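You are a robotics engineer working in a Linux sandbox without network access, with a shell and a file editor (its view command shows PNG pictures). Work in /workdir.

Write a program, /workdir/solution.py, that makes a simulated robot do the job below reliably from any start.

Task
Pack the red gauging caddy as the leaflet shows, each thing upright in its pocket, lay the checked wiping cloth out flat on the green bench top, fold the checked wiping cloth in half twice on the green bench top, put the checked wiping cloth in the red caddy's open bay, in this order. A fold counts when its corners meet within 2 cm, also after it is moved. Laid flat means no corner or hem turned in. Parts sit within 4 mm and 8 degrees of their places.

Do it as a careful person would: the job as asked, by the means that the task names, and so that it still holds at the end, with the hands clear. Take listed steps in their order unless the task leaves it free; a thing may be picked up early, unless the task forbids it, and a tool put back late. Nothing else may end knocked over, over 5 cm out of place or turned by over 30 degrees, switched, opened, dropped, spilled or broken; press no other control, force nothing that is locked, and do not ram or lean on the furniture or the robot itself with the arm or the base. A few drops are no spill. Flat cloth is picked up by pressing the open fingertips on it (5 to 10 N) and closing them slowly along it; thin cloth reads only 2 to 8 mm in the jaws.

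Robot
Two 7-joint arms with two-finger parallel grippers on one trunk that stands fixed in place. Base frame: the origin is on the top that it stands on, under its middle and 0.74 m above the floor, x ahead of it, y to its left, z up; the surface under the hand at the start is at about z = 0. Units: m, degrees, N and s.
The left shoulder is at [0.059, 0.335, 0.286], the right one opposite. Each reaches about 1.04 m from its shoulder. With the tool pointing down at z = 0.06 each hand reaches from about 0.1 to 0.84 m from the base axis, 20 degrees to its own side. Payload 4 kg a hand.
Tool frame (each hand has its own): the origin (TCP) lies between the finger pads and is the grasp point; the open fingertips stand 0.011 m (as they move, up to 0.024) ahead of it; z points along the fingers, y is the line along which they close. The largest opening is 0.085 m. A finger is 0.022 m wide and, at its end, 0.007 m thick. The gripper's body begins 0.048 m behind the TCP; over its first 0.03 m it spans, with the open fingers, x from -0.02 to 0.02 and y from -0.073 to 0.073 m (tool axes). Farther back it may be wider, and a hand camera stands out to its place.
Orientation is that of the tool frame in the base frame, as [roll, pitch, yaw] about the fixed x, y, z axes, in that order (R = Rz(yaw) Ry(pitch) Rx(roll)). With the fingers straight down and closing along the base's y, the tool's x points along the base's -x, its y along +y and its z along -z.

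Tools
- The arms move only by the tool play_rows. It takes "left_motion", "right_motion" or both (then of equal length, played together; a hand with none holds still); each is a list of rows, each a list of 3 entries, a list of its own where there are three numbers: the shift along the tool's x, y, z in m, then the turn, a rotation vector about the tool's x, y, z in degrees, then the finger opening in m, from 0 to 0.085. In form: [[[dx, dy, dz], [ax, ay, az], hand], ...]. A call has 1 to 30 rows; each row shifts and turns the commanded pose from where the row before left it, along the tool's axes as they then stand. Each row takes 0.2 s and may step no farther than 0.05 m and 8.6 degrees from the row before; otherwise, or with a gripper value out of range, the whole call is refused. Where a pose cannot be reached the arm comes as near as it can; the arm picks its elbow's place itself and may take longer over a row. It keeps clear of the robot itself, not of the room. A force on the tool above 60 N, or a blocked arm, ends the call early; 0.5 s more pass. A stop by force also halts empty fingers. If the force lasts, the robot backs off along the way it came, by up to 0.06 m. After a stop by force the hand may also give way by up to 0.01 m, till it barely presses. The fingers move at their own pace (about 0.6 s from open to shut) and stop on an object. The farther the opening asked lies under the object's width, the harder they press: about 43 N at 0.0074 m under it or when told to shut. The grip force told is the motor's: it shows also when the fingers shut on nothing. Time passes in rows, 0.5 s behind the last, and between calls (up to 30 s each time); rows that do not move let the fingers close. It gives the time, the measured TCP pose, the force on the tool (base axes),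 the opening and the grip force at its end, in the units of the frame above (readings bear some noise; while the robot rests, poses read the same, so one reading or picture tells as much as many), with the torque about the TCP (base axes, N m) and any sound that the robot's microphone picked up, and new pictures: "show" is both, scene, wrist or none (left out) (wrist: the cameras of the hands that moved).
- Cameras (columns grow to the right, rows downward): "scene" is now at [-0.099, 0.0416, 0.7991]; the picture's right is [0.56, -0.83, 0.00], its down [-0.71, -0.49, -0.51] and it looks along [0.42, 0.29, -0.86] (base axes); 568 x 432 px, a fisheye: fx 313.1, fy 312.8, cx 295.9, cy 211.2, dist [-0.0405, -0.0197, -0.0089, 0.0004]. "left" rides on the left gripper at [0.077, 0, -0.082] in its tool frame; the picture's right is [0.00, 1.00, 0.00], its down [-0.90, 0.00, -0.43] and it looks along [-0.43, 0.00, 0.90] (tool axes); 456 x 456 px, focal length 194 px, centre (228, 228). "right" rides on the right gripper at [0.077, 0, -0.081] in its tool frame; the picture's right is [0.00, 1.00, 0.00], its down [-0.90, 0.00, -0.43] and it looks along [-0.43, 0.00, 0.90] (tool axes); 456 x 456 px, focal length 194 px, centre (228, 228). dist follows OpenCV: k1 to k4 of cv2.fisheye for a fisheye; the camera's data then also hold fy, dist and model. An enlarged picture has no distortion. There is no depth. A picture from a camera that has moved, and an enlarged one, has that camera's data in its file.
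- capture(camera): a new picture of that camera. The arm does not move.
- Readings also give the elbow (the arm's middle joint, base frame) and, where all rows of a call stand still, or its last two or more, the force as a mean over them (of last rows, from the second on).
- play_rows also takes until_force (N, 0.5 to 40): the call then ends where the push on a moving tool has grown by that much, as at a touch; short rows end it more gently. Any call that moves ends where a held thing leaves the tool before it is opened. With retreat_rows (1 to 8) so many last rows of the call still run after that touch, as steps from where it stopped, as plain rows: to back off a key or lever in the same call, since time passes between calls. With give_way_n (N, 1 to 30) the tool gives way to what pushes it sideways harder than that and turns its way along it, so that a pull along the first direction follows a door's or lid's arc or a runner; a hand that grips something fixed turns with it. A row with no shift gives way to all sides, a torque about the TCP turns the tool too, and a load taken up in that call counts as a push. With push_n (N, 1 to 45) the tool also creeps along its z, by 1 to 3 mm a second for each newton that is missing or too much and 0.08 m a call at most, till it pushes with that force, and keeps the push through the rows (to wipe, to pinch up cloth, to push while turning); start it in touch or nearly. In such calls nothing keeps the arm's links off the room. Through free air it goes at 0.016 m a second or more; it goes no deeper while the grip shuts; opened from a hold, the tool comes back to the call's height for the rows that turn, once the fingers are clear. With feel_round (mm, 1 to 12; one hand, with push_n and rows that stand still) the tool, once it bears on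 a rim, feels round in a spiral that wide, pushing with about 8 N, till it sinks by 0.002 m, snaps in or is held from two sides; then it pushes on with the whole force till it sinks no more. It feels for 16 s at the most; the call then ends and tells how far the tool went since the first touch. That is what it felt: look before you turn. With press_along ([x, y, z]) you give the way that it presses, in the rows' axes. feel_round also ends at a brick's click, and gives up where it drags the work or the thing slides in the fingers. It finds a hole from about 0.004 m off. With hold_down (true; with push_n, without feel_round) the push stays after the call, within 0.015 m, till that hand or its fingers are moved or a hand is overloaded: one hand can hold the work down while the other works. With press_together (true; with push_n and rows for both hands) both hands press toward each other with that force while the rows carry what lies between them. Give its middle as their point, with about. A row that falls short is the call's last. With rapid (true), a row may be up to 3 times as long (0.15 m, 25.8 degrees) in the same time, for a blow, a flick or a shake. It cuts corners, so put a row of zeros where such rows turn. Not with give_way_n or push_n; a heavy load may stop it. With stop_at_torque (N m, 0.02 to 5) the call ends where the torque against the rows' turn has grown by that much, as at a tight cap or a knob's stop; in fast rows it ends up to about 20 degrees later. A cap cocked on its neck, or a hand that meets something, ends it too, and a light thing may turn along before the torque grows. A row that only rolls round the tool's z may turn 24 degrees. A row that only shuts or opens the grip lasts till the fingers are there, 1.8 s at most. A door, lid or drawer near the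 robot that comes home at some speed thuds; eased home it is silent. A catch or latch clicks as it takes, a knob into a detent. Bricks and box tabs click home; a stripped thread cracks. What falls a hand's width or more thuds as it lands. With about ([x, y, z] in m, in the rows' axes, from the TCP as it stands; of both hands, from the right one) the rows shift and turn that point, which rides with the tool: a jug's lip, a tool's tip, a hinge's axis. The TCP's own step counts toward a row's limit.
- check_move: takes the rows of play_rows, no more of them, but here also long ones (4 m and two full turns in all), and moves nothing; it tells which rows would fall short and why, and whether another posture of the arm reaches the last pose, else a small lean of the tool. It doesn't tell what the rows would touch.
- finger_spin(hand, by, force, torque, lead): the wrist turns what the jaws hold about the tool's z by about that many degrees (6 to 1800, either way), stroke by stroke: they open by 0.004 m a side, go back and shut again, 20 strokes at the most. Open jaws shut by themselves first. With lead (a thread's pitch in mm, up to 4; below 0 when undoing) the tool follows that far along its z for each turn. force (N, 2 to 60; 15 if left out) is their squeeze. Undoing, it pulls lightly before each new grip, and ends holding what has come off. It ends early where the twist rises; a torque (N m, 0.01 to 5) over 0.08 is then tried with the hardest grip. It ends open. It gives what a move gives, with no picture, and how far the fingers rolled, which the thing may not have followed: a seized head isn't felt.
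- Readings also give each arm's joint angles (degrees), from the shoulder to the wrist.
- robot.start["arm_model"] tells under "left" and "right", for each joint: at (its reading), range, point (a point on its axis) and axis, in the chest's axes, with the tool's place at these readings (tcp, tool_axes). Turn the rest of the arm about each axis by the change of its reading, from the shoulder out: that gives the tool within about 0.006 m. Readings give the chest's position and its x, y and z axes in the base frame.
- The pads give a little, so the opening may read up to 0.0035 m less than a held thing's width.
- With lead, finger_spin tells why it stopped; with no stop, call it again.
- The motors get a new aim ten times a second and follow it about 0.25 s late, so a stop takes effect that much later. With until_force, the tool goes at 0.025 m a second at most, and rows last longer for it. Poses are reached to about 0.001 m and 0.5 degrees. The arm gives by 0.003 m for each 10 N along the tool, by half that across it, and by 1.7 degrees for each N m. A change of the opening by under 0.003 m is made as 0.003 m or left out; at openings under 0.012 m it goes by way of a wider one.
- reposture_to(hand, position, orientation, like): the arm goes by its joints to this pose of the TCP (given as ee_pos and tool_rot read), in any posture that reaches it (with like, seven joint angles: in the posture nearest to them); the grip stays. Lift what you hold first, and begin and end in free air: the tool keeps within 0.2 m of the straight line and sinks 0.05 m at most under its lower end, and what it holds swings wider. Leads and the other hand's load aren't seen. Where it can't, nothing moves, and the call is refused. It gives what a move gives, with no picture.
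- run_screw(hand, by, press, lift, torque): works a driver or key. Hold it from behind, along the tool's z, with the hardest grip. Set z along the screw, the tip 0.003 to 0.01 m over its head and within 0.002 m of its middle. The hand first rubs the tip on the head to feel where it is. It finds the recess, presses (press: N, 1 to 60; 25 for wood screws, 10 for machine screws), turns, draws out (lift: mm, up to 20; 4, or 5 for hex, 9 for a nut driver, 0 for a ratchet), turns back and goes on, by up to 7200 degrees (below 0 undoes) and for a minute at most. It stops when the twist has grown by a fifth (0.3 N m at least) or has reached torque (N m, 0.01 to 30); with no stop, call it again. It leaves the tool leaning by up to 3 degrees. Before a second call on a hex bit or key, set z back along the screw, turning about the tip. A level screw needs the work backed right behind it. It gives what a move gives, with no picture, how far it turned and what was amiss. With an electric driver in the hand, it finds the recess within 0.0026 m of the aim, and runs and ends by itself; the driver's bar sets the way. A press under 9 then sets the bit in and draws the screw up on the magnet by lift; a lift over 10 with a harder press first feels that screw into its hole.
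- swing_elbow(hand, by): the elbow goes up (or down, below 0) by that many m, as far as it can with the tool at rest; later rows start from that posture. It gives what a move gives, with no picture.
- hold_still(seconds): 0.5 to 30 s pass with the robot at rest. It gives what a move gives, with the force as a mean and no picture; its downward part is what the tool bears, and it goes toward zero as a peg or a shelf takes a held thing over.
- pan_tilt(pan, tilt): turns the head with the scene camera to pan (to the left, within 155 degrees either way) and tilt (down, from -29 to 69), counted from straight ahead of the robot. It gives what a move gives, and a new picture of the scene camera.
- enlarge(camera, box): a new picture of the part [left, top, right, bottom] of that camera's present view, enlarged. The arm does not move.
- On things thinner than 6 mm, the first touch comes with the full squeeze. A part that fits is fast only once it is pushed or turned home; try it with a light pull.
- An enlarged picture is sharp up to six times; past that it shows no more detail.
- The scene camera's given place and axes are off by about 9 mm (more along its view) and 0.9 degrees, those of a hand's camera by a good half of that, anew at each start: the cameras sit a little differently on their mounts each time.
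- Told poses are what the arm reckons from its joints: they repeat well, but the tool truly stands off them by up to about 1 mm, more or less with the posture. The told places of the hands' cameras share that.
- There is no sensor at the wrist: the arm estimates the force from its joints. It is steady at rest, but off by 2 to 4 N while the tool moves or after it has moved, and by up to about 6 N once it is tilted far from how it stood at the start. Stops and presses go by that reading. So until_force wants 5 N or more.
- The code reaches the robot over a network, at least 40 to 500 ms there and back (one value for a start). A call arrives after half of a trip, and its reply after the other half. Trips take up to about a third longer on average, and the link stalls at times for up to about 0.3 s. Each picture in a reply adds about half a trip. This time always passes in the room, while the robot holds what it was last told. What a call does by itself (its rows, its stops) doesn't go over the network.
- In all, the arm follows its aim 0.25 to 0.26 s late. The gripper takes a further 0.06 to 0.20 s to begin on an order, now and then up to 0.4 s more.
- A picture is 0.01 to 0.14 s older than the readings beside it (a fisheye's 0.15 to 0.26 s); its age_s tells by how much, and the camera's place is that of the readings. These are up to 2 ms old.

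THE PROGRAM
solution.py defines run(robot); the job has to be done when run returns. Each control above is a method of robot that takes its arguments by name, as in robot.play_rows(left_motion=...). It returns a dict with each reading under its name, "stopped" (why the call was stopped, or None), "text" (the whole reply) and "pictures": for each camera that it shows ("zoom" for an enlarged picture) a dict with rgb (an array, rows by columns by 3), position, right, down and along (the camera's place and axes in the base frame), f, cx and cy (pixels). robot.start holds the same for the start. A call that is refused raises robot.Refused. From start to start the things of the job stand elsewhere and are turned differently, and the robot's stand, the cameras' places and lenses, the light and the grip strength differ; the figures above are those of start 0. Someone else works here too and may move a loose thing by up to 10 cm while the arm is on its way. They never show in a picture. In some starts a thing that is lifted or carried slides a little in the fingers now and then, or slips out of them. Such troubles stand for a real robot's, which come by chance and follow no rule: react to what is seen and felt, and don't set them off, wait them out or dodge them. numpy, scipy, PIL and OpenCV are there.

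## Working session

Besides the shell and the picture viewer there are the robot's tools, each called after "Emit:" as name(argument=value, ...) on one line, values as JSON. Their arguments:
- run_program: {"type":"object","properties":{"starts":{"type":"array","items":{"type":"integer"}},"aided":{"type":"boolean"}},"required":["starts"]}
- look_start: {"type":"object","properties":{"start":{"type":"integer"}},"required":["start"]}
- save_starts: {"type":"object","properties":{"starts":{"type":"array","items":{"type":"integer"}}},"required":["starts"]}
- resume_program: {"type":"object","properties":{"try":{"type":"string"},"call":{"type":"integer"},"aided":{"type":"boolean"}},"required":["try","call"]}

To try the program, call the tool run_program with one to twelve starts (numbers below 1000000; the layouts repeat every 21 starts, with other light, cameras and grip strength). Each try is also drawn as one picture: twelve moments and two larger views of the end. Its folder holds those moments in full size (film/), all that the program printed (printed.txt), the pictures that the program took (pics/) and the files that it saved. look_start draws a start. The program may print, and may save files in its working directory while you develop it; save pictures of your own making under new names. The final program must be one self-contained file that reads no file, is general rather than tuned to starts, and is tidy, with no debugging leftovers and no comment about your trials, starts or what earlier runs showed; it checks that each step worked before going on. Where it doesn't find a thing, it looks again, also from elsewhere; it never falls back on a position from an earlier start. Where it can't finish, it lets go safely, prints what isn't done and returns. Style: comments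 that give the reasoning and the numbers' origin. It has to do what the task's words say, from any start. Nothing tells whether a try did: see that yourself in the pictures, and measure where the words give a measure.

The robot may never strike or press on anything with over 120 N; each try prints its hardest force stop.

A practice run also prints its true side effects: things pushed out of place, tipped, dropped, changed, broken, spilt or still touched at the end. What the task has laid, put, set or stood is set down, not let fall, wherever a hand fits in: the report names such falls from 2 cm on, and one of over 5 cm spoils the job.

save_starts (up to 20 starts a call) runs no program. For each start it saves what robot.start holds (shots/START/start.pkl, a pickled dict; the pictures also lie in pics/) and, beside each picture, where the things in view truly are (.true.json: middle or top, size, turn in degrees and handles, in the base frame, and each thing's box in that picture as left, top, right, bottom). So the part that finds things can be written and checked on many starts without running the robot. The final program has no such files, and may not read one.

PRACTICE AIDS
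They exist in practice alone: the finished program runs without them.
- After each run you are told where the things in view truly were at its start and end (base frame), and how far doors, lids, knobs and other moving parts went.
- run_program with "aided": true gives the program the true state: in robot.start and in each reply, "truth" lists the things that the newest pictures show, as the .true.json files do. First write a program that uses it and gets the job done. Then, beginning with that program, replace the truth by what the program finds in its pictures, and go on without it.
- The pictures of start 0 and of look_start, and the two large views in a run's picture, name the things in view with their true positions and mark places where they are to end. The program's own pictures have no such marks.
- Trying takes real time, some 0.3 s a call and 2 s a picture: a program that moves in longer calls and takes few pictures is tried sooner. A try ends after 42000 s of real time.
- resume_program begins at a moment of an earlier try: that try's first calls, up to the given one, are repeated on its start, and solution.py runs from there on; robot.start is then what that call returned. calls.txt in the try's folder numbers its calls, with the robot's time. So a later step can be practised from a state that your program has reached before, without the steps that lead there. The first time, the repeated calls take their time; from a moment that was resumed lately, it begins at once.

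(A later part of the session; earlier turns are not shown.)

```bash
cd /workdir && cat src/p0.py src/p1.py
```

```text
"""Pack the gauging caddy, then spread, fold and stow the wiping cloth.

Lengths are in metres and angles in degrees, in the robot's base frame unless
said otherwise. Every place is found in the pictures; only the sizes of the
things and of the robot are built in.
"""
import itertools
from dataclasses import dataclass

import cv2
import numpy as np
from scipy import ndimage
from scipy.optimize import least_squares
from scipy.spatial.transform import Rotation


class GiveUp(Exception):
    """A step has failed and cannot be put right."""


# ---------------------------------------------------------------- geometry

UP = np.array([0.0, 0.0, 1.0])
NO_LEAN = np.zeros(3)
HANDS = ("left", "right")
OTHER = {"left": "right", "right": "left"}
SHOULDER = {"left": np.array([0.059, 0.335, 0.286]),
            "right": np.array([0.059, -0.335, 0.286])}
# From the arm model: the wrist lies 0.31 behind the TCP, and the elbow's range
# keeps it 0.245 to 0.729 from the shoulder. Both ends are given a margin.
WRIST_TO_TCP = 0.31
WRIST_RANGE = (0.258, 0.703)
OPEN = 0.085


def length(v):
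    return float(np.linalg.norm(v))


def unit(v):
    return np.asarray(v, float) / length(v)


def flat(v):
    """The point or vector, or several, with the height taken away."""
    return np.asarray(v, float)[..., :2] @ np.eye(2, 3)


def bearing(v):
    return float(np.degrees(np.arctan2(v[1], v[0])))


def towards(angle):
    """The level unit vector with that bearing."""
    return np.array([np.cos(np.radians(angle)), np.sin(np.radians(angle)), 0.0 * angle])


def wrap(angle):
    return (angle + 180) % 360 - 180


def left_of(v):
    return np.array([-v[1], v[0], 0.0])


def yawed(angle):
    """The rotation matrix about the upright axis."""
    return np.array([towards(angle), towards(angle + 90), UP]).T


def tilted(lean):
    """The rotation that tips the upright axis along `lean`, by its length."""
    return Rotation.from_rotvec(left_of(lean), degrees=True).as_matrix()


def attitude(heading, lean=NO_LEAN):
    """The tool's rotation: fingers down, its camera on the side away from
    `heading`, and then its body tipped along the level vector `lean`."""
    return tilted(lean) @ yawed(heading) @ np.diag([-1.0, 1.0, -1.0])


def heading_and_lean(rot):
    """The inverse of attitude()."""
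    body = -rot[:, 2]
    spread = length(body[:2])
    lean = flat(body) / max(spread, 1e-9) * np.degrees(np.arctan2(spread, body[2]))
    return bearing(-(tilted(-lean) @ rot)[:, 0]), lean


def wrist_turn(hand, point, heading):
    """How far the last joint stands from its stop, 0 to 360. It cannot pass
    the heading that points straight away from the arm's own base."""
    return (heading - bearing(point - SHOULDER[hand])) % 360


def wrist_distance(hand, point, rot):
    return length(point - rot[:, 2] * WRIST_TO_TCP - SHOULDER[hand])


def in_reach(hand, point, rot):
    return WRIST_RANGE[0] <= wrist_distance(hand, point, rot) <= WRIST_RANGE[1]


def lean_to_reach(hand, point):
    """The least lean, to or from the arm's base, that brings a TCP in reach."""
    outward = unit(flat(point - SHOULDER[hand]))
    for angle in sorted(range(-60, 45), key=abs):
        rot = attitude(0, outward * angle)
        if in_reach(hand, point, rot):
            return outward * angle
    return NO_LEAN


def fingertip(opening):
    """How far the fingertips stand ahead of the TCP. They swing on links of
    0.057, from 0.011 when open to 0.024 when shut."""
    return 0.024 - 0.057 * (0.995 - np.sqrt(1 - (opening / 0.114 - 0.1) ** 2))


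@dataclass
class Place:
    """Where something stands: its foot's middle and its turn."""
    at: np.ndarray
    yaw: float = 0.0

    def world(self, points):
        return np.asarray(points) @ yawed(self.yaw).T + self.at

    def local(self, points):
        return (np.asarray(points) - self.at) @ yawed(self.yaw)

    def moved(self, change):
        """This place shifted by change[:2] and turned by change[2], if given."""
        return Place(self.at + flat(change), self.yaw + sum(change[2:]))


# ---------------------------------------------------------------- pictures

class Picture:
    """A picture with its camera's place, corrected by the mount's error: a
    shift and a rotation vector (radians) in the axes of `carrier`."""

    def __init__(self, data, carrier, error):
        self.data = data
        self.rgb = data["rgb"].astype(np.float32)
        self.carrier = carrier
        self.correct(error)

    def correct(self, error):
        data = self.data
        twist = Rotation.from_rotvec(self.carrier @ error[3:]).as_matrix()
        self.eye = np.array(data["position"]) + self.carrier @ error[:3]
        self.axes = np.array([data["right"], data["down"], data["along"]]) @ twist.T

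    def pixel(self, points):
        """Column and row of points; whole numbers are the pixels' middles."""
        data = self.data
        seen = (points - self.eye) @ self.axes.T
        if data.get("model") == "fisheye":
            radius = np.maximum(np.hypot(seen[..., 0], seen[..., 1]), 1e-9)
            angle = np.arctan2(radius, seen[..., 2])
            bend = 1 + sum(k * angle ** (2 * i + 2) for i, k in enumerate(data["dist"]))
            # Beyond 1.1 rad the lens formula folds back into the picture.
            scale = np.where(angle < 1.1, angle * bend / radius, 1e6)
        else:
            scale = 1 / np.maximum(seen[..., 2], 1e-6)
        focal = [data["f"], data.get("fy", data["f"])]
        return seen[..., :2] * scale[..., None] * focal + [data["cx"] - 0.5, data["cy"] - 0.5]

    def on_level(self, pixels, height):
        """Where the rays of pixels meet a level (for pictures without distortion)."""
        data = self.data
        slope = (pixels + 0.5 - [data["cx"], data["cy"]]) / data["f"]
        rays = slope @ self.axes[:2] + self.axes[2]
        return self.eye + rays * ((height - self.eye[2]) / rays[..., 2])[..., None]


def tones(rgb):
    """Lightness, warmth and greenness, as logarithms: exposure and colour cast
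    then only add a constant to each."""
    red, green, blue = np.moveaxis(np.log(rgb + 4), -1, 0)
    return np.stack([green, (red - blue) / 2, green - (red + blue) / 2], -1)


BENCH_WARM, BENCH_GREEN = -0.03, 0.14  # the bench top's tones next to white paper


class TopView:
    """A picture redrawn on a level plane, as a map with square cells. Taller
    things appear as the shadows that a lamp at the camera would cast."""

    def __init__(self, picture, centre, half, cell, height=0.0):
        self.eye, self.cell, self.height = picture.eye, cell, height
        self.origin = flat(centre) - [half, half, -height]
        size = int(2 * half / cell) + 1
        self.grid = self.points(np.dstack(np.meshgrid(np.arange(size), np.arange(size))))
        source = picture.pixel(self.grid).astype(np.float32)
        limit = np.array(picture.rgb.shape[1::-1]) - 1
        self.seen = ((source >= 0) & (source <= limit)).all(-1)
        self.rgb = cv2.remap(picture.rgb, np.clip(source, -9, 9999), None, cv2.INTER_LINEAR)
        # The bench top serves as the grey card for exposure and colour cast.
        raw = tones(cv2.GaussianBlur(self.rgb, (0, 0), 0.8))
        sample = tones(cv2.blur(picture.rgb, (5, 5))[::4, ::4]).reshape(-1, 3)
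        bench = ((sample[:, 0] > 4.0) & (abs(sample[:, 1] - BENCH_WARM) < 0.14)
                 & (abs(sample[:, 2] - 0.16) < 0.08))
        card = np.median(sample[bench], 0) if bench.sum() > 50 else [4.9, BENCH_WARM, BENCH_GREEN]
        self.light, self.warm, self.green = np.moveaxis(raw - card + [0, BENCH_WARM, BENCH_GREEN], -1, 0)

    def points(self, cells):
        cells = np.asarray(cells, float)
        return self.origin + self.cell * np.concatenate([cells, cells[..., :1] * 0], -1)

    def cells(self, points):
        """The cells that hide, or are hidden by, points at any height."""
        rays = points - self.eye
        stretch = (self.height - self.eye[2]) / np.minimum(rays[..., 2:], -1e-3)
        return (self.eye + rays * stretch - self.origin)[..., :2] / self.cell

    def read(self, layer, points, outside=0.0):
        cells = self.cells(points)
        return ndimage.map_coordinates(np.asarray(layer, np.float32), [cells[..., 1], cells[..., 0]],
                                       order=1, cval=outside)

    def coloured(self, hue, span, strength):
        """Cells whose hue (0 orange, 90 green, 180 blue) is that, and strong enough."""
        off = wrap(np.degrees(np.arctan2(self.green, self.warm)) - hue)
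        return self.seen & (abs(off) < span) & (np.hypot(self.green, self.warm) > strength)

    def bench(self):
        return (self.seen & (abs(self.green - BENCH_GREEN) < 0.075) & (abs(self.warm - BENCH_WARM) < 0.1)
                & (self.light > -0.9))

    def disc(self, diameter):
        size = 2 * max(1, round(diameter / self.cell / 2)) + 1
        return cv2.getStructuringElement(cv2.MORPH_ELLIPSE, (size, size))

    def opened(self, mask, diameter):
        """The mask without its parts narrower than that."""
        return cv2.morphologyEx(mask.astype(np.uint8), cv2.MORPH_OPEN, self.disc(diameter)) > 0

    def closed(self, mask, diameter):
        """The mask with its gaps narrower than that filled."""
        return cv2.morphologyEx(mask.astype(np.uint8), cv2.MORPH_CLOSE, self.disc(diameter)) > 0

    def grown(self, mask, diameter):
        return cv2.dilate(mask.astype(np.uint8), self.disc(diameter)) > 0

    def silhouette(self, points):
        """The mask of the cells that a convex body covers."""
        mask = np.zeros(self.seen.shape, np.uint8)
        corners = np.clip(hull(self.cells(points)), -30000, 30000)
        return cv2.fillConvexPoly(mask, np.round(corners).astype(np.int32), 1) > 0

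    def blobs(self, mask, least_area):
        """The outlines of a mask's connected parts, as cells, largest first."""
        found, _ = cv2.findContours(mask.astype(np.uint8), cv2.RETR_EXTERNAL, cv2.CHAIN_APPROX_SIMPLE)
        found = [c[:, 0].astype(np.float32) for c in found
                 if cv2.contourArea(c) * self.cell ** 2 > least_area]
        return sorted(found, key=cv2.contourArea, reverse=True)


def hull(cells):
    return cv2.convexHull(np.asarray(cells, np.float32))[:, 0]


def overlap(one, other):
    """The shared area of two convex outlines over the area that either covers."""
    shared, _ = cv2.intersectConvexConvex(one, other)
    return shared / max(cv2.contourArea(one) + cv2.contourArea(other) - shared, 1e-9)


COMPASS = np.array([towards(a)[:2] for a in range(0, 360, 10)]).T


def fit_outline(view, blob, points, start, turns, tolerance):
    """Shift (and turn) a convex body until its silhouette reaches as far as the
    blob in every direction. Directions that are off by more than the tolerance
    count little, so a part may be hidden. Gives the place and the overlap."""
    reach = (blob @ COMPASS).max(0) + 0.5

    def outline(change):
        return view.cells(start.moved(change).world(points))

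    def misfit(change):
        return ((outline(change) @ COMPASS).max(0) - reach) * view.cell

    steps = np.array([0.0002, 0.0002, 0.2][:2 + turns])
    change = np.zeros(len(steps))
    for softness in (8, 4, 2, 1, 1, 1):
        error = misfit(change)
        slopes = np.array([misfit(change + step) - error for step in np.diag(steps)]).T
        weight = 1 / np.hypot(1, error / (tolerance * softness))
        change = change - steps * np.linalg.lstsq(slopes * weight[:, None], error * weight, rcond=1e-3)[0]
    return start.moved(change), overlap(hull(outline(change)), hull(blob))


def climb(score, place, step, least):
    """The nearest best place, by steps that halve whenever none of them helps."""
    best = score(place)
    while step >= least:
        tries = [place.moved(np.multiply(way, [step, step, step * 400]))
                 for way in itertools.product((-1, 0, 1), repeat=3) if any(way)]
        scores = [score(other) for other in tries]
        if max(scores) > best:
            best, place = max(scores), tries[int(np.argmax(scores))]
        else:
            step /= 2
    return place, best


def fit_marks(view, marks, starts):
    """The place where a thing's marks (pairs of a mask and of points that should
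    lie in it) fit best, and the share that do. Blurred masks draw it near first."""
    fits = [(place, 0.0) for place in starts]
    for blur, keep in ((0.015, 6), (0.007, 3), (0.003, 1)):
        layers = [(cv2.GaussianBlur(mask.astype(np.float32), (0, 0), blur / view.cell), points)
                  for mask, points in marks]

        def score(place):
            return np.mean([view.read(layer, place.world(points)).mean() for layer, points in layers])

        places = sorted((place for place, _ in fits), key=score, reverse=True)[:keep]
        fits = [climb(score, place, blur, blur / 4) for place in places]
    return fits[0] if fits else (None, 0.0)


# ---------------------------------------------------------------- moving and looking

# The robot stops with these words also when cloth that clung to an open finger drops off.
LEFT_THE_TOOL = "left the tool"


class Rig:
    """The robot, driven by poses in the base frame. A way is a list of stations:
    the TCP's place, the tool's rotation and the opening (None: as before)."""

    def __init__(self, robot):
        self.robot = robot
        self.last = robot.start
        self.asked = {hand: OPEN for hand in HANDS}
        self.mount = {camera: np.zeros(6) for camera in HANDS + ("scene",)}

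    def pose(self, hand):
        rot = Rotation.from_euler("xyz", self.last[hand + "_tool_rot"], degrees=True)
        return np.array(self.last[hand + "_ee_pos"]), rot.as_matrix()

    def is_at(self, hand, point, within):
        return length(self.pose(hand)[0] - point) < within

    def width(self, hand):
        return self.last[hand + "_grip_width"]

    def rows(self, ways, step, turn):
        """Rows for one or both hands along their ways, in step with each other.
        The tool turns the way round that keeps the last joint off its stop."""
        rows = {hand: [] for hand in ways}
        now = {hand: (*self.pose(hand), self.asked[hand]) for hand in ways}
        for stations in zip(*ways.values()):
            legs, count = {}, 1
            for hand, (goal, rot, opening) in zip(ways, stations):
                point, before, was = now[hand]
                now[hand] = (goal, before if rot is None else rot, was if opening is None else opening)
                (heading, lean), (new_heading, new_lean) = map(heading_and_lean, (before, now[hand][1]))
                swing = (wrist_turn(hand, goal, new_heading) - wrist_turn(hand, point, heading)
                         + wrap(bearing(goal - SHOULDER[hand]) - bearing(point - SHOULDER[hand])))
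                legs[hand] = (goal - point, before, heading, swing, lean, new_lean - lean)
                angle = 1.03 * np.hypot(swing, length(new_lean - lean))
                count = max(count, int(np.ceil(max(length(goal - point) / step, angle / turn))))
            for hand, (shift, rot, heading, swing, lean, tip) in legs.items():
                for share in np.arange(1, count + 1) / count:
                    after = attitude(heading + swing * share, lean + tip * share)
                    rows[hand].append([(rot.T @ shift / count).tolist(),
                                       Rotation.from_matrix(rot.T @ after).as_rotvec(degrees=True).tolist(),
                                       float(now[hand][2])])
                    rot = after
        return rows

    def play(self, rows, **options):
        """Play rows, 30 to a call. Gives the reason for an early stop, or None."""
        for first in range(0, len(next(iter(rows.values()))), 30):
            part = {hand + "_motion": rows[hand][first:first + 30] for hand in rows}
            self.last = self.robot.play_rows(**part, **options)
            for hand in rows:
                self.asked[hand] = part[hand + "_motion"][-1][2]
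            if self.last["stopped"]:
                return self.last["stopped"]
        return None

    def move(self, hand, way, step=0.045, turn=8.3, **options):
        """A row may step 0.05 and turn 8.6 degrees; the defaults stay just under."""
        return self.play(self.rows({hand: way}, step, turn), **options)

    def jaws(self, hand, openings, **options):
        """Stand still and go through these openings, one to a row."""
        return self.play({hand: [[[0, 0, 0], [0, 0, 0], float(w)] for w in openings]}, **options)

    def rise(self, hand, height, opening=None):
        """Go straight up to that height, unless the TCP is higher already."""
        point = self.pose(hand)[0]
        way = [(flat(point) + UP * max(height, point[2]), None, opening)]
        if LEFT_THE_TOOL in (self.move(hand, way) or ""):
            self.move(hand, way)

    def is_twisted(self, hand):
        """Rows let the elbow drift to one side, until a joint meets its stop."""
        return abs(self.last[hand + "_joint angles"][2]) > 40

    def untwist(self, hand, point, rot):
        """Go by the joints to a pose in free air, with the elbow straight over the
        line from shoulder to wrist. The two arms count their turns opposite ways."""
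        sign = 1 if hand == "right" else -1
        swing = bearing(point - rot[:, 2] * WRIST_TO_TCP - SHOULDER[hand])
        roll = wrist_turn(hand, point, heading_and_lean(rot)[0]) - 180
        try:
            self.last = self.robot.reposture_to(
                hand=hand, position=point.tolist(), like=[sign * swing, 30, 0, 75, 0, 60, float(sign * roll)],
                orientation=Rotation.from_matrix(rot).as_euler("xyz", degrees=True).tolist())
        except self.robot.Refused:
            pass

    def can_follow(self, hand, way):
        rows = self.rows({hand: way}, 1.0, 60)[hand]
        try:
            reply = self.robot.check_move(**{hand + "_motion": rows})
        except self.robot.Refused:
            return False
        return not reply.get(hand + " hand would fall short")

    def picture(self, camera, data):
        axes = np.array([data["right"], data["down"], data["along"]]).T
        return Picture(data, axes if camera == "scene" else self.pose(camera)[1], self.mount[camera])

    def look(self, camera):
        return self.picture(camera, self.robot.capture(camera=camera)["pictures"][camera])

    def look_closely(self, camera, wide, points):
        """An enlarged picture of the part of `wide` that shows these points."""
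        pixels = wide.pixel(points)
        size = np.array(wide.rgb.shape[1::-1])
        half = int(np.clip(np.ptp(pixels, axis=0).max() / 2 + 6, 40, size.min() // 2))
        x, y = np.clip((pixels.min(0) + pixels.max(0)) / 2, half, size - half).astype(int).tolist()
        reply = self.robot.enlarge(camera=camera, box=[x - half, y - half, x + half, y + half])
        return self.picture(camera, reply["pictures"]["zoom"])
```

```bash
cd /workdir && cat dev.py devc.py src/p9.py
```

```text
# ======== development hooks (never in the final file)
import json, time, os, functools, traceback
np.set_printoptions(precision=1, suppress=True, linewidth=220)
LOG = open('log.txt', 'w'); DAT = open('data.jsonl', 'w'); T0 = time.time(); DEV = {'truth': {}, 'n': 0, 'depth': 0}
BM = np.array([[1, 1, 0], [-1, 1, 0], [0, 0, 2 ** .5]]) / 2 ** .5
def log(*a): print('%5.1f' % DEV.get('t', 0), *a, file=LOG, flush=True)
def mm(x): return ','.join('%.1f' % (k * 1000) for k in x)
def show(x):
    if isinstance(x, Thing): return '<%s %s>' % (x.kind.name, mm(x.place.at))
    if isinstance(x, Kind): return x.name
    if isinstance(x, Place): return '(%s y%.1f)' % (mm(x.at), x.yaw)
    if isinstance(x, Grip): return 'G(%s tip%.0f sl%.0f tilt%d %d>%d m%.1f)' % (x.hand, x.tip * 1000, x.slack * 1000, x.tilt, x.taking, x.putting, x.merit * 1000)
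    if isinstance(x, np.ndarray): return mm(x) if x.ndim == 1 and len(x) < 7 else '[..]'
    if isinstance(x, (tuple, list)): return '[' + ' '.join(show(k) for k in x[:6]) + ']'
    if isinstance(x, (float, np.floating)): return '%.4g' % x
    if isinstance(x, (bool, np.bool_, int, str, np.integer)) or x is None: return str(x)
    return '_'
def trace(owner, *names):
    for name in names:
        def wrapf(f, name=name):
            @functools.wraps(f)
            def g(*a, **k):
                before = ' '.join(s for s in map(show, a) if s != '_'); r = f(*a, **k); log(name, before, '->', show(r)); return r
            return g
        if owner is None: globals()[name] = wrapf(globals()[name])
        else: setattr(owner, name, wrapf(getattr(owner, name)))
def ticket(n, tag):
    for i in range(100):
        try: os.mkdir('/tmp/ticket_%s_%d' % (tag, i)); return i % n
        except FileExistsError: pass
class Spy:
    def __init__(s, robot): s.r = robot; s.start = robot.start; s.Refused = robot.Refused; s.last = robot.start; s.seen(robot.start)
    def seen(s, r):
        used = set()
        for t in r.get('truth') or []:
            if 'centre' in t and 'cloth' not in t['name']:
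                old = DEV['truth'].setdefault(t['name'], []); c = np.array(t['centre'])
                if len(old) < (2 if 'bottle' in t['name'] else 1) and all(length(o['centre'] - c) > .03 for o in old): old.append(t); continue
                if 'bottle' in t['name']:
                    allb = [x for x in r['truth'] if x['name'] == t['name']]
                    if len(allb) == 2: DEV['truth'][t['name']] = allb
                    if t['tilt'] > 5: log('   TRUE bottle tilt', t['tilt'], mm(c))
                    continue
                o = old[0]; d = length(o['centre'] - c)
                if d > .0025 or abs(o['tilt'] - t['tilt']) > 2:
                    if t['foot_top_z'][0] < .004 or t['tilt'] > 3 or t['name'] in ('gauging caddy', 'leaflet'): log('   TRUE', t['name'], mm(o['centre']), '>', mm(c), 'tilt', t['tilt'], 'yaw', t['yaw'], 'foot', t['foot_top_z'][0])
                    old[0] = t
            elif 'cloth' in t['name']: DEV['cloth'] = t
    def __getattr__(s, name):
        def call(**k):
            r = getattr(s.r, name)(**k); DEV['n'] += 1
            if name == 'check_move':
                bad = [x for key, x in r.items() if 'short' in key]
                if bad: log('   check', str(bad)[:110])
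                return r
            if 't' in r: DEV['t'] = r['t']
            if 'left_ee_pos' in r: s.last = r
            s.seen(r)
            if name == 'play_rows' and (r['stopped'] or 'feel_round' in k or 'until_force' in k and DEV.get('verbose')):
                h = 'left' if 'left_motion' in k else 'right'
                log('   #%d' % DEV['n'], h, 'feel' if 'feel_round' in k else '', mm(r[h + '_ee_pos']), 'w %.1f' % (r[h + '_grip_width'] * 1000), 'F', np.array(r[h + '_ft_force']), str(r['stopped'])[:70])
            for cam, p in (r.get('pictures') or {}).items():
                c = k.get('camera', cam); f = 'p%03d_%s%s.png' % (DEV['n'], c, 'Z' if cam == 'zoom' else '')
                cv2.imwrite(f, p['rgb'][:, :, ::-1])
                print(json.dumps(dict(file=f, camera=c, t=DEV.get('t'), tag=DEV.get('tag'), mount=DEV['rig'].mount[c].tolist() if 'rig' in DEV else None, rot=s.last.get(c + '_tool_rot'), pos=s.last.get(c + '_ee_pos'), width=s.last.get(c + '_grip_width'), truth=r.get('truth'),
                                      cam={a: np.array(x).tolist() for a, x in p.items() if a != 'rgb'}), default=lambda x: np.array(x).tolist()), file=DAT, flush=True)
            return r
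        return call
_move = Rig.move
def move(self, hand, way, *a, **k):
    r = _move(self, hand, way, *a, **k); e = self.pose(hand)[0] - way[-1][0]
    if not r and length(e) > .008 and 'push_n' not in k: log('   SHORT', hand, mm(e), self.last[hand + '_joint angles'])
    return r
Rig.move = move
def truth_err(thing):
    T = DEV['truth'].get(thing.kind.name, [])
    return min((flat(thing.place.at - t['centre']) for t in T), key=length)[:2] if T else []
# ---- cloth hooks
def C(): return np.array(DEV['cloth']['own_corners']) if 'cloth' in DEV else np.zeros((4, 3))
def uvz(p): return ','.join('%.0f' % (k * 1000) for k in np.asarray(p) @ BM.T)
def cl(tag):
    c = C(); t = DEV.get('cloth', {}); D = np.linalg.norm(c[:, None] - c[None], axis=2) * 1000
    if D.max() < 90: s = 'SPREAD %.0f (01 %.0f 02 %.0f 03 %.0f 12 %.0f 13 %.0f 23 %.0f)' % (D.max(), D[0, 1], D[0, 2], D[0, 3], D[1, 2], D[1, 3], D[2, 3])
    elif max(D[0, 3], D[1, 2]) < 90:
        e = unit(flat(c[0] + c[3] - c[1] - c[2])); d = left_of(e); s = 'PAIRS 2-1 %.0f,%.0f 3-0 %.0f,%.0f len %.0f' % (*(np.array([e, d]) @ (c[2] - c[1]) * 1000), *(np.array([e, d]) @ (c[3] - c[0]) * 1000), length(c[0] + c[3] - c[1] - c[2]) * 500)
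    else: s = ''
    log('  CL', tag, s, ' '.join(uvz(p) for p in c), 'open', t.get('lies_open'), 'top', t.get('top_z'))
def after(owner, name, post, pre=None):
    f = getattr(owner, name)
    @functools.wraps(f)
    def g(*a, **k):
        if pre: pre(*a, **k)
        r = f(*a, **k); post(r, *a, **k); return r
    setattr(owner, name, g)
def tagged(owner, *names):
    for name in names: after(owner, name, lambda *a, **k: None, lambda *a, name=name, **k: (DEV.__setitem__('tag', name), log('==', name)))
tagged(Spreader, 'spread'); tagged(Folder, 'fold_once', 'fold_again', 'stow')
after(Spreader, 'see_cloth', lambda v, s, c: (log('see #%d' % DEV['n'], 'area %.2f' % (v.area / SIDE ** 2), 'mid', uvz(v.middle), 'edge %.1f' % (s.room.bench.edge * 1000), 'byaw %.1f' % s.room.bench.yaw,
      'edge err %.1f' % (((s.room.bench.at(v.middle @ s.room.bench.u, s.room.bench.edge) @ BM.T)[1] - .289) * 1000)), cl('seen')))
def rect_log(p, v, size, yaws):
    if size != SHEET: log('  rect', uvz(p.at), 'yaw %.1f' % (p.yaw - 45), 'true in rect', ' '.join('%.0f,%.0f' % tuple(q[:2] * 1000) for q in p.local(C())))
after(ClothView, 'rectangle', rect_log)
after(ClothView, 'sheet', lambda p, v: log('  sheet', uvz(p.at), 'yaw %.1f' % (p.yaw - 45), 'true in sheet', ' '.join('%.0f,%.0f' % tuple(q[:2] * 1000) for q in p.local(C()))))
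after(ClothView, 'fills', lambda r, v, p, size: log('  fills', r, mm(v.shortfalls(p, size)), 'beyond %.1f' % (np.percentile(v.beyond(p, size), 98) * 1000)))
after(ClothView, 'flaps', lambda r, v, p: log('  flaps', ['reach %.0f err %s' % (f.reach * 1000, mm(min((flat(f.tip - c) for c in C()), key=length)[:2])) for f in r]))
after(Spreader, 'pinch', lambda r, s, h, p, rot, w: log('  pinch', h, uvz(p), 'w %.1f' % (r * 1000)))
after(Spreader, 'slide', lambda r, s, p, line, legs, *a: log('  slide', uvz(p), [(uvz(q), round(float(t))) for q, t in legs]))
after(Spreader, 'turn_back', lambda *a: cl('turned')); after(Spreader, 'brush_out', lambda *a: cl('brushed'))
def hem_log(r, s, hand, sheet, sides, rot):
    if r is None: return log('  hem', hand, 'FAILED')
    r = [r]
    c = DEV['c0']; a, b = sorted(c, key=lambda q: q @ towards(sheet.yaw) * (1 if hand == 'left' else -1))[2:]
    log('  hem', hand, 'sides', sides, 'pinch - true middle', mm(((r[0] - (a + b) / 2) @ yawed(sheet.yaw))[:2]), 'hem len %.0f' % (length(a - b) * 1000), np.round(s.rig.last[hand + '_joint angles']))
after(Folder, 'pinch_hem', hem_log, lambda *a: DEV.__setitem__('c0', C()))
after(Folder, 'grip_overhang', lambda r, s, p, *a: (log('  overhang', uvz(p), 'w %.1f' % (s.rig.width('left') * 1000), r is not None, 'F', np.array(s.rig.last['left_ft_force']) @ BM.T, 'tip', uvz(s.rig.pose('left')[0] + s.rig.pose('left')[1][:, 2] * .024)), cl('gripped')))
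after(Folder, 'is_stowed', lambda r, s: (log('stowed', r), cl('END')))
_play = Rig.play
def play(self, rows, **k):
    w = DEV.get('worker'); ends = {}
    if w and DEV.get('tag') in ('spread', 'fold_once', 'fold_again', 'stow'):
        for hand, rs in rows.items():
            p, R = self.pose(hand); worst = (1, None)
            for sh, tu, op in rs:
                p = p + R @ sh; R = R @ Rotation.from_rotvec(tu, degrees=True).as_matrix(); b = hand_balls(op); m = p + b[:, :3] @ R.T
                room = w.room; gaps = {'leaflet': room.leaflet_gap(m)}
                if DEV['tag'] != 'stow': gaps['caddy'] = box_gap(m, room.caddy, CADDY_SIZE[0] / 2, CADDY_SIZE[1] / 2, CADDY_SIZE[2])
                for t in room.things: gaps[t.kind.name] = t.gap(m)
                for n, g in gaps.items():
                    if (g - b[:, 3]).min() < worst[0]: worst = ((g - b[:, 3]).min(), n)
            ends[hand] = p
            if worst[0] < .01: log('   NEAR', hand, worst[1], '%.0f' % (worst[0] * 1000))
    r = _play(self, rows, **k)
    if len(rows) == 2:
        cl('both')
        for hand in rows:
            e = self.pose(hand)[0] - ends[hand]
            if length(e) > .003: log('   SHORT2', hand, mm(e), np.round(self.last[hand + '_joint angles']), r)
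    return r
Rig.play = play
def spy(points):
    rig = DEV['rig']
    if 'wide' not in DEV: DEV['wide'] = rig.look('scene')
    rig.look_closely('scene', DEV['wide'], points)
trace(None, 'calibrate', 'locate_caddy'); trace(Packer, 'plan', 'take', 'put_in', 'is_seated')
_c = Packer.confirm
def confirm(self, thing, grip):
    e = truth_err(thing); r = _c(self, thing, grip); log('confirm', r, 'err before', mm(e), 'after', mm(truth_err(thing))); return r
Packer.confirm = confirm
_s = Worker.survey
def survey(self, **k):
    _s(self, **k); log('survey', [(t.kind.name[-6:], mm(truth_err(t))) for t in self.room.things if not t.packed], 'missing', [k.name for k in self.missing()], show(self.room.leaflet))
Worker.survey = survey
_p = Packer.put_in
def put_in(self, grip, step):
    log('  held w %.1f' % (self.rig.width(grip.hand) * 1000), 'aim', mm(grip.pose(self.seat(step), grip.putting)[0])); return _p(self, grip, step)
Packer.put_in = put_in
after(Rig, 'untwist', lambda r, s, h, p, rot: log('   untwist', h, DEV['q'], '>', np.round(s.last[h + '_joint angles']), s.is_at(h, p, .01)), lambda s, h, *a: DEV.__setitem__('q', np.round(s.last[h + '_joint angles'])))
# ---- recovery hooks
def true_of(thing):
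    T = [t for t in DEV.get('now', []) if t['name'] == thing.kind.name]
    c = thing.place.world(thing.kind.laid(UP * thing.kind.upright.height / 2))
    if not T: return 'no truth'
    t = min(T, key=lambda t: length(c - t['centre'])); return 'err %s tilt %s yaw %s' % (mm(c - t['centre']), t['tilt'], t['yaw'])
def name_of(k): return k.name + ('/F%d' % FALLEN[k.upright].index(k) if k.fallen else '')
_seen = Spy.seen
def seen(s, r):
    if r.get('truth'): DEV['now'] = r['truth']
    _seen(s, r)
Spy.seen = seen
def strays_log(r, s, view, kind):
    if view.cell < .0007: log('   strays #%d' % DEV['n'], ' | '.join('%s %.3f y%.0f' % (name_of(t.kind)[-6:], sh, wrap(t.place.yaw)) for sh, t in sorted(r, key=lambda x: -x[0])[:4]))
after(Worker, 'strays', strays_log)
after(Worker, 'examine', lambda r, s, kind, p: log('examine', kind.name, mm(p), r, *((name_of(s.room.things[-1].kind), show(s.room.things[-1].place), true_of(s.room.things[-1])) if r else ())))
after(Packer, 'set_down', lambda r, s, thing, grip, goal: log('set_down', mm(goal[0]), 'heading %.0f lean %.0f' % (heading_and_lean(goal[1])[0], length(heading_and_lean(goal[1])[1])), np.round(s.rig.last[grip.hand + '_joint angles'])))
trace(Packer, 'stand_up')
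def pinch_pictures(r, s, hand, p, rot, w):
    if DEV.get('tag') == 'fold_once':
        s.rig.look_closely(hand, s.rig.look(hand), flat(p) + rings((0.11, 0))); cl('pinched %s #%d tip %s' % (hand, DEV['n'], uvz(s.rig.pose(hand)[0] + s.rig.pose(hand)[1][:, 2] * .024)))
after(Spreader, 'pinch', pinch_pictures)
def drops(todo, seed):
    rng = np.random.default_rng(seed); _take = Packer.take
    def take(self, thing, grip):
        r = _take(self, thing, grip); mode = todo.pop(thing.kind, None) if r else None
        if mode is None: return r
        rig, hand = self.rig, grip.hand; point, rot = rig.pose(hand); balls = np.vstack([grip.loaded_balls(thing), hand_balls(OPEN)])
        for _ in range(300):
            way = rng.uniform(0, 360) if mode == 'any' else thing.place.yaw + 180 * rng.integers(2) + 90 * (mode == 'side')
            turned = tilted(towards(way) * (72 if mode == 'side' else 58)) @ rot; at = point + flat(rng.normal(0, .04, 3))
            low = at - UP * ((at + balls[:, :3] @ turned.T)[:, 2] - balls[:, 3]).min() + UP * .015
            W = [(at + UP * .04, rot, None), (at + UP * .04, turned, None), (low, turned, None)]
            if (self.room.clearance([w[0] for w in W], np.array([w[1] for w in W]), balls, but=thing).min() > .012 and 40 < wrist_turn(hand, at, heading_and_lean(turned)[0]) < 320
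                    and length(heading_and_lean(turned)[1]) < 80 and all(in_reach(hand, w[0], w[1]) for w in W) and rig.can_follow(hand, W)):
                rig.move(hand, W); rig.jaws(hand, [OPEN] * 4); rig.move(hand, [(low + UP * .12, turned, None), (at + UP * .06, rot, 0.0)]); rig.jaws(hand, [0.0] * 2)
                log('DROPPED', thing.kind.name, mode, 'top toward %.0f' % wrap(way + 0), mm(low)); return True
        log('NO DROP'); return r
    Packer.take = take


# ---------------------------------------------------------------- the job

class Job(Packer, Folder):
    def do(self):
        self.get_bearings()
        self.pack()
        for hand in HANDS:
            self.park(hand)
        view, yaw = self.fold_once(self.spread())
        self.stow(*self.fold_again(view, yaw))
        self.is_stowed()


def run(robot):
    Job(Rig(robot)).do()
```

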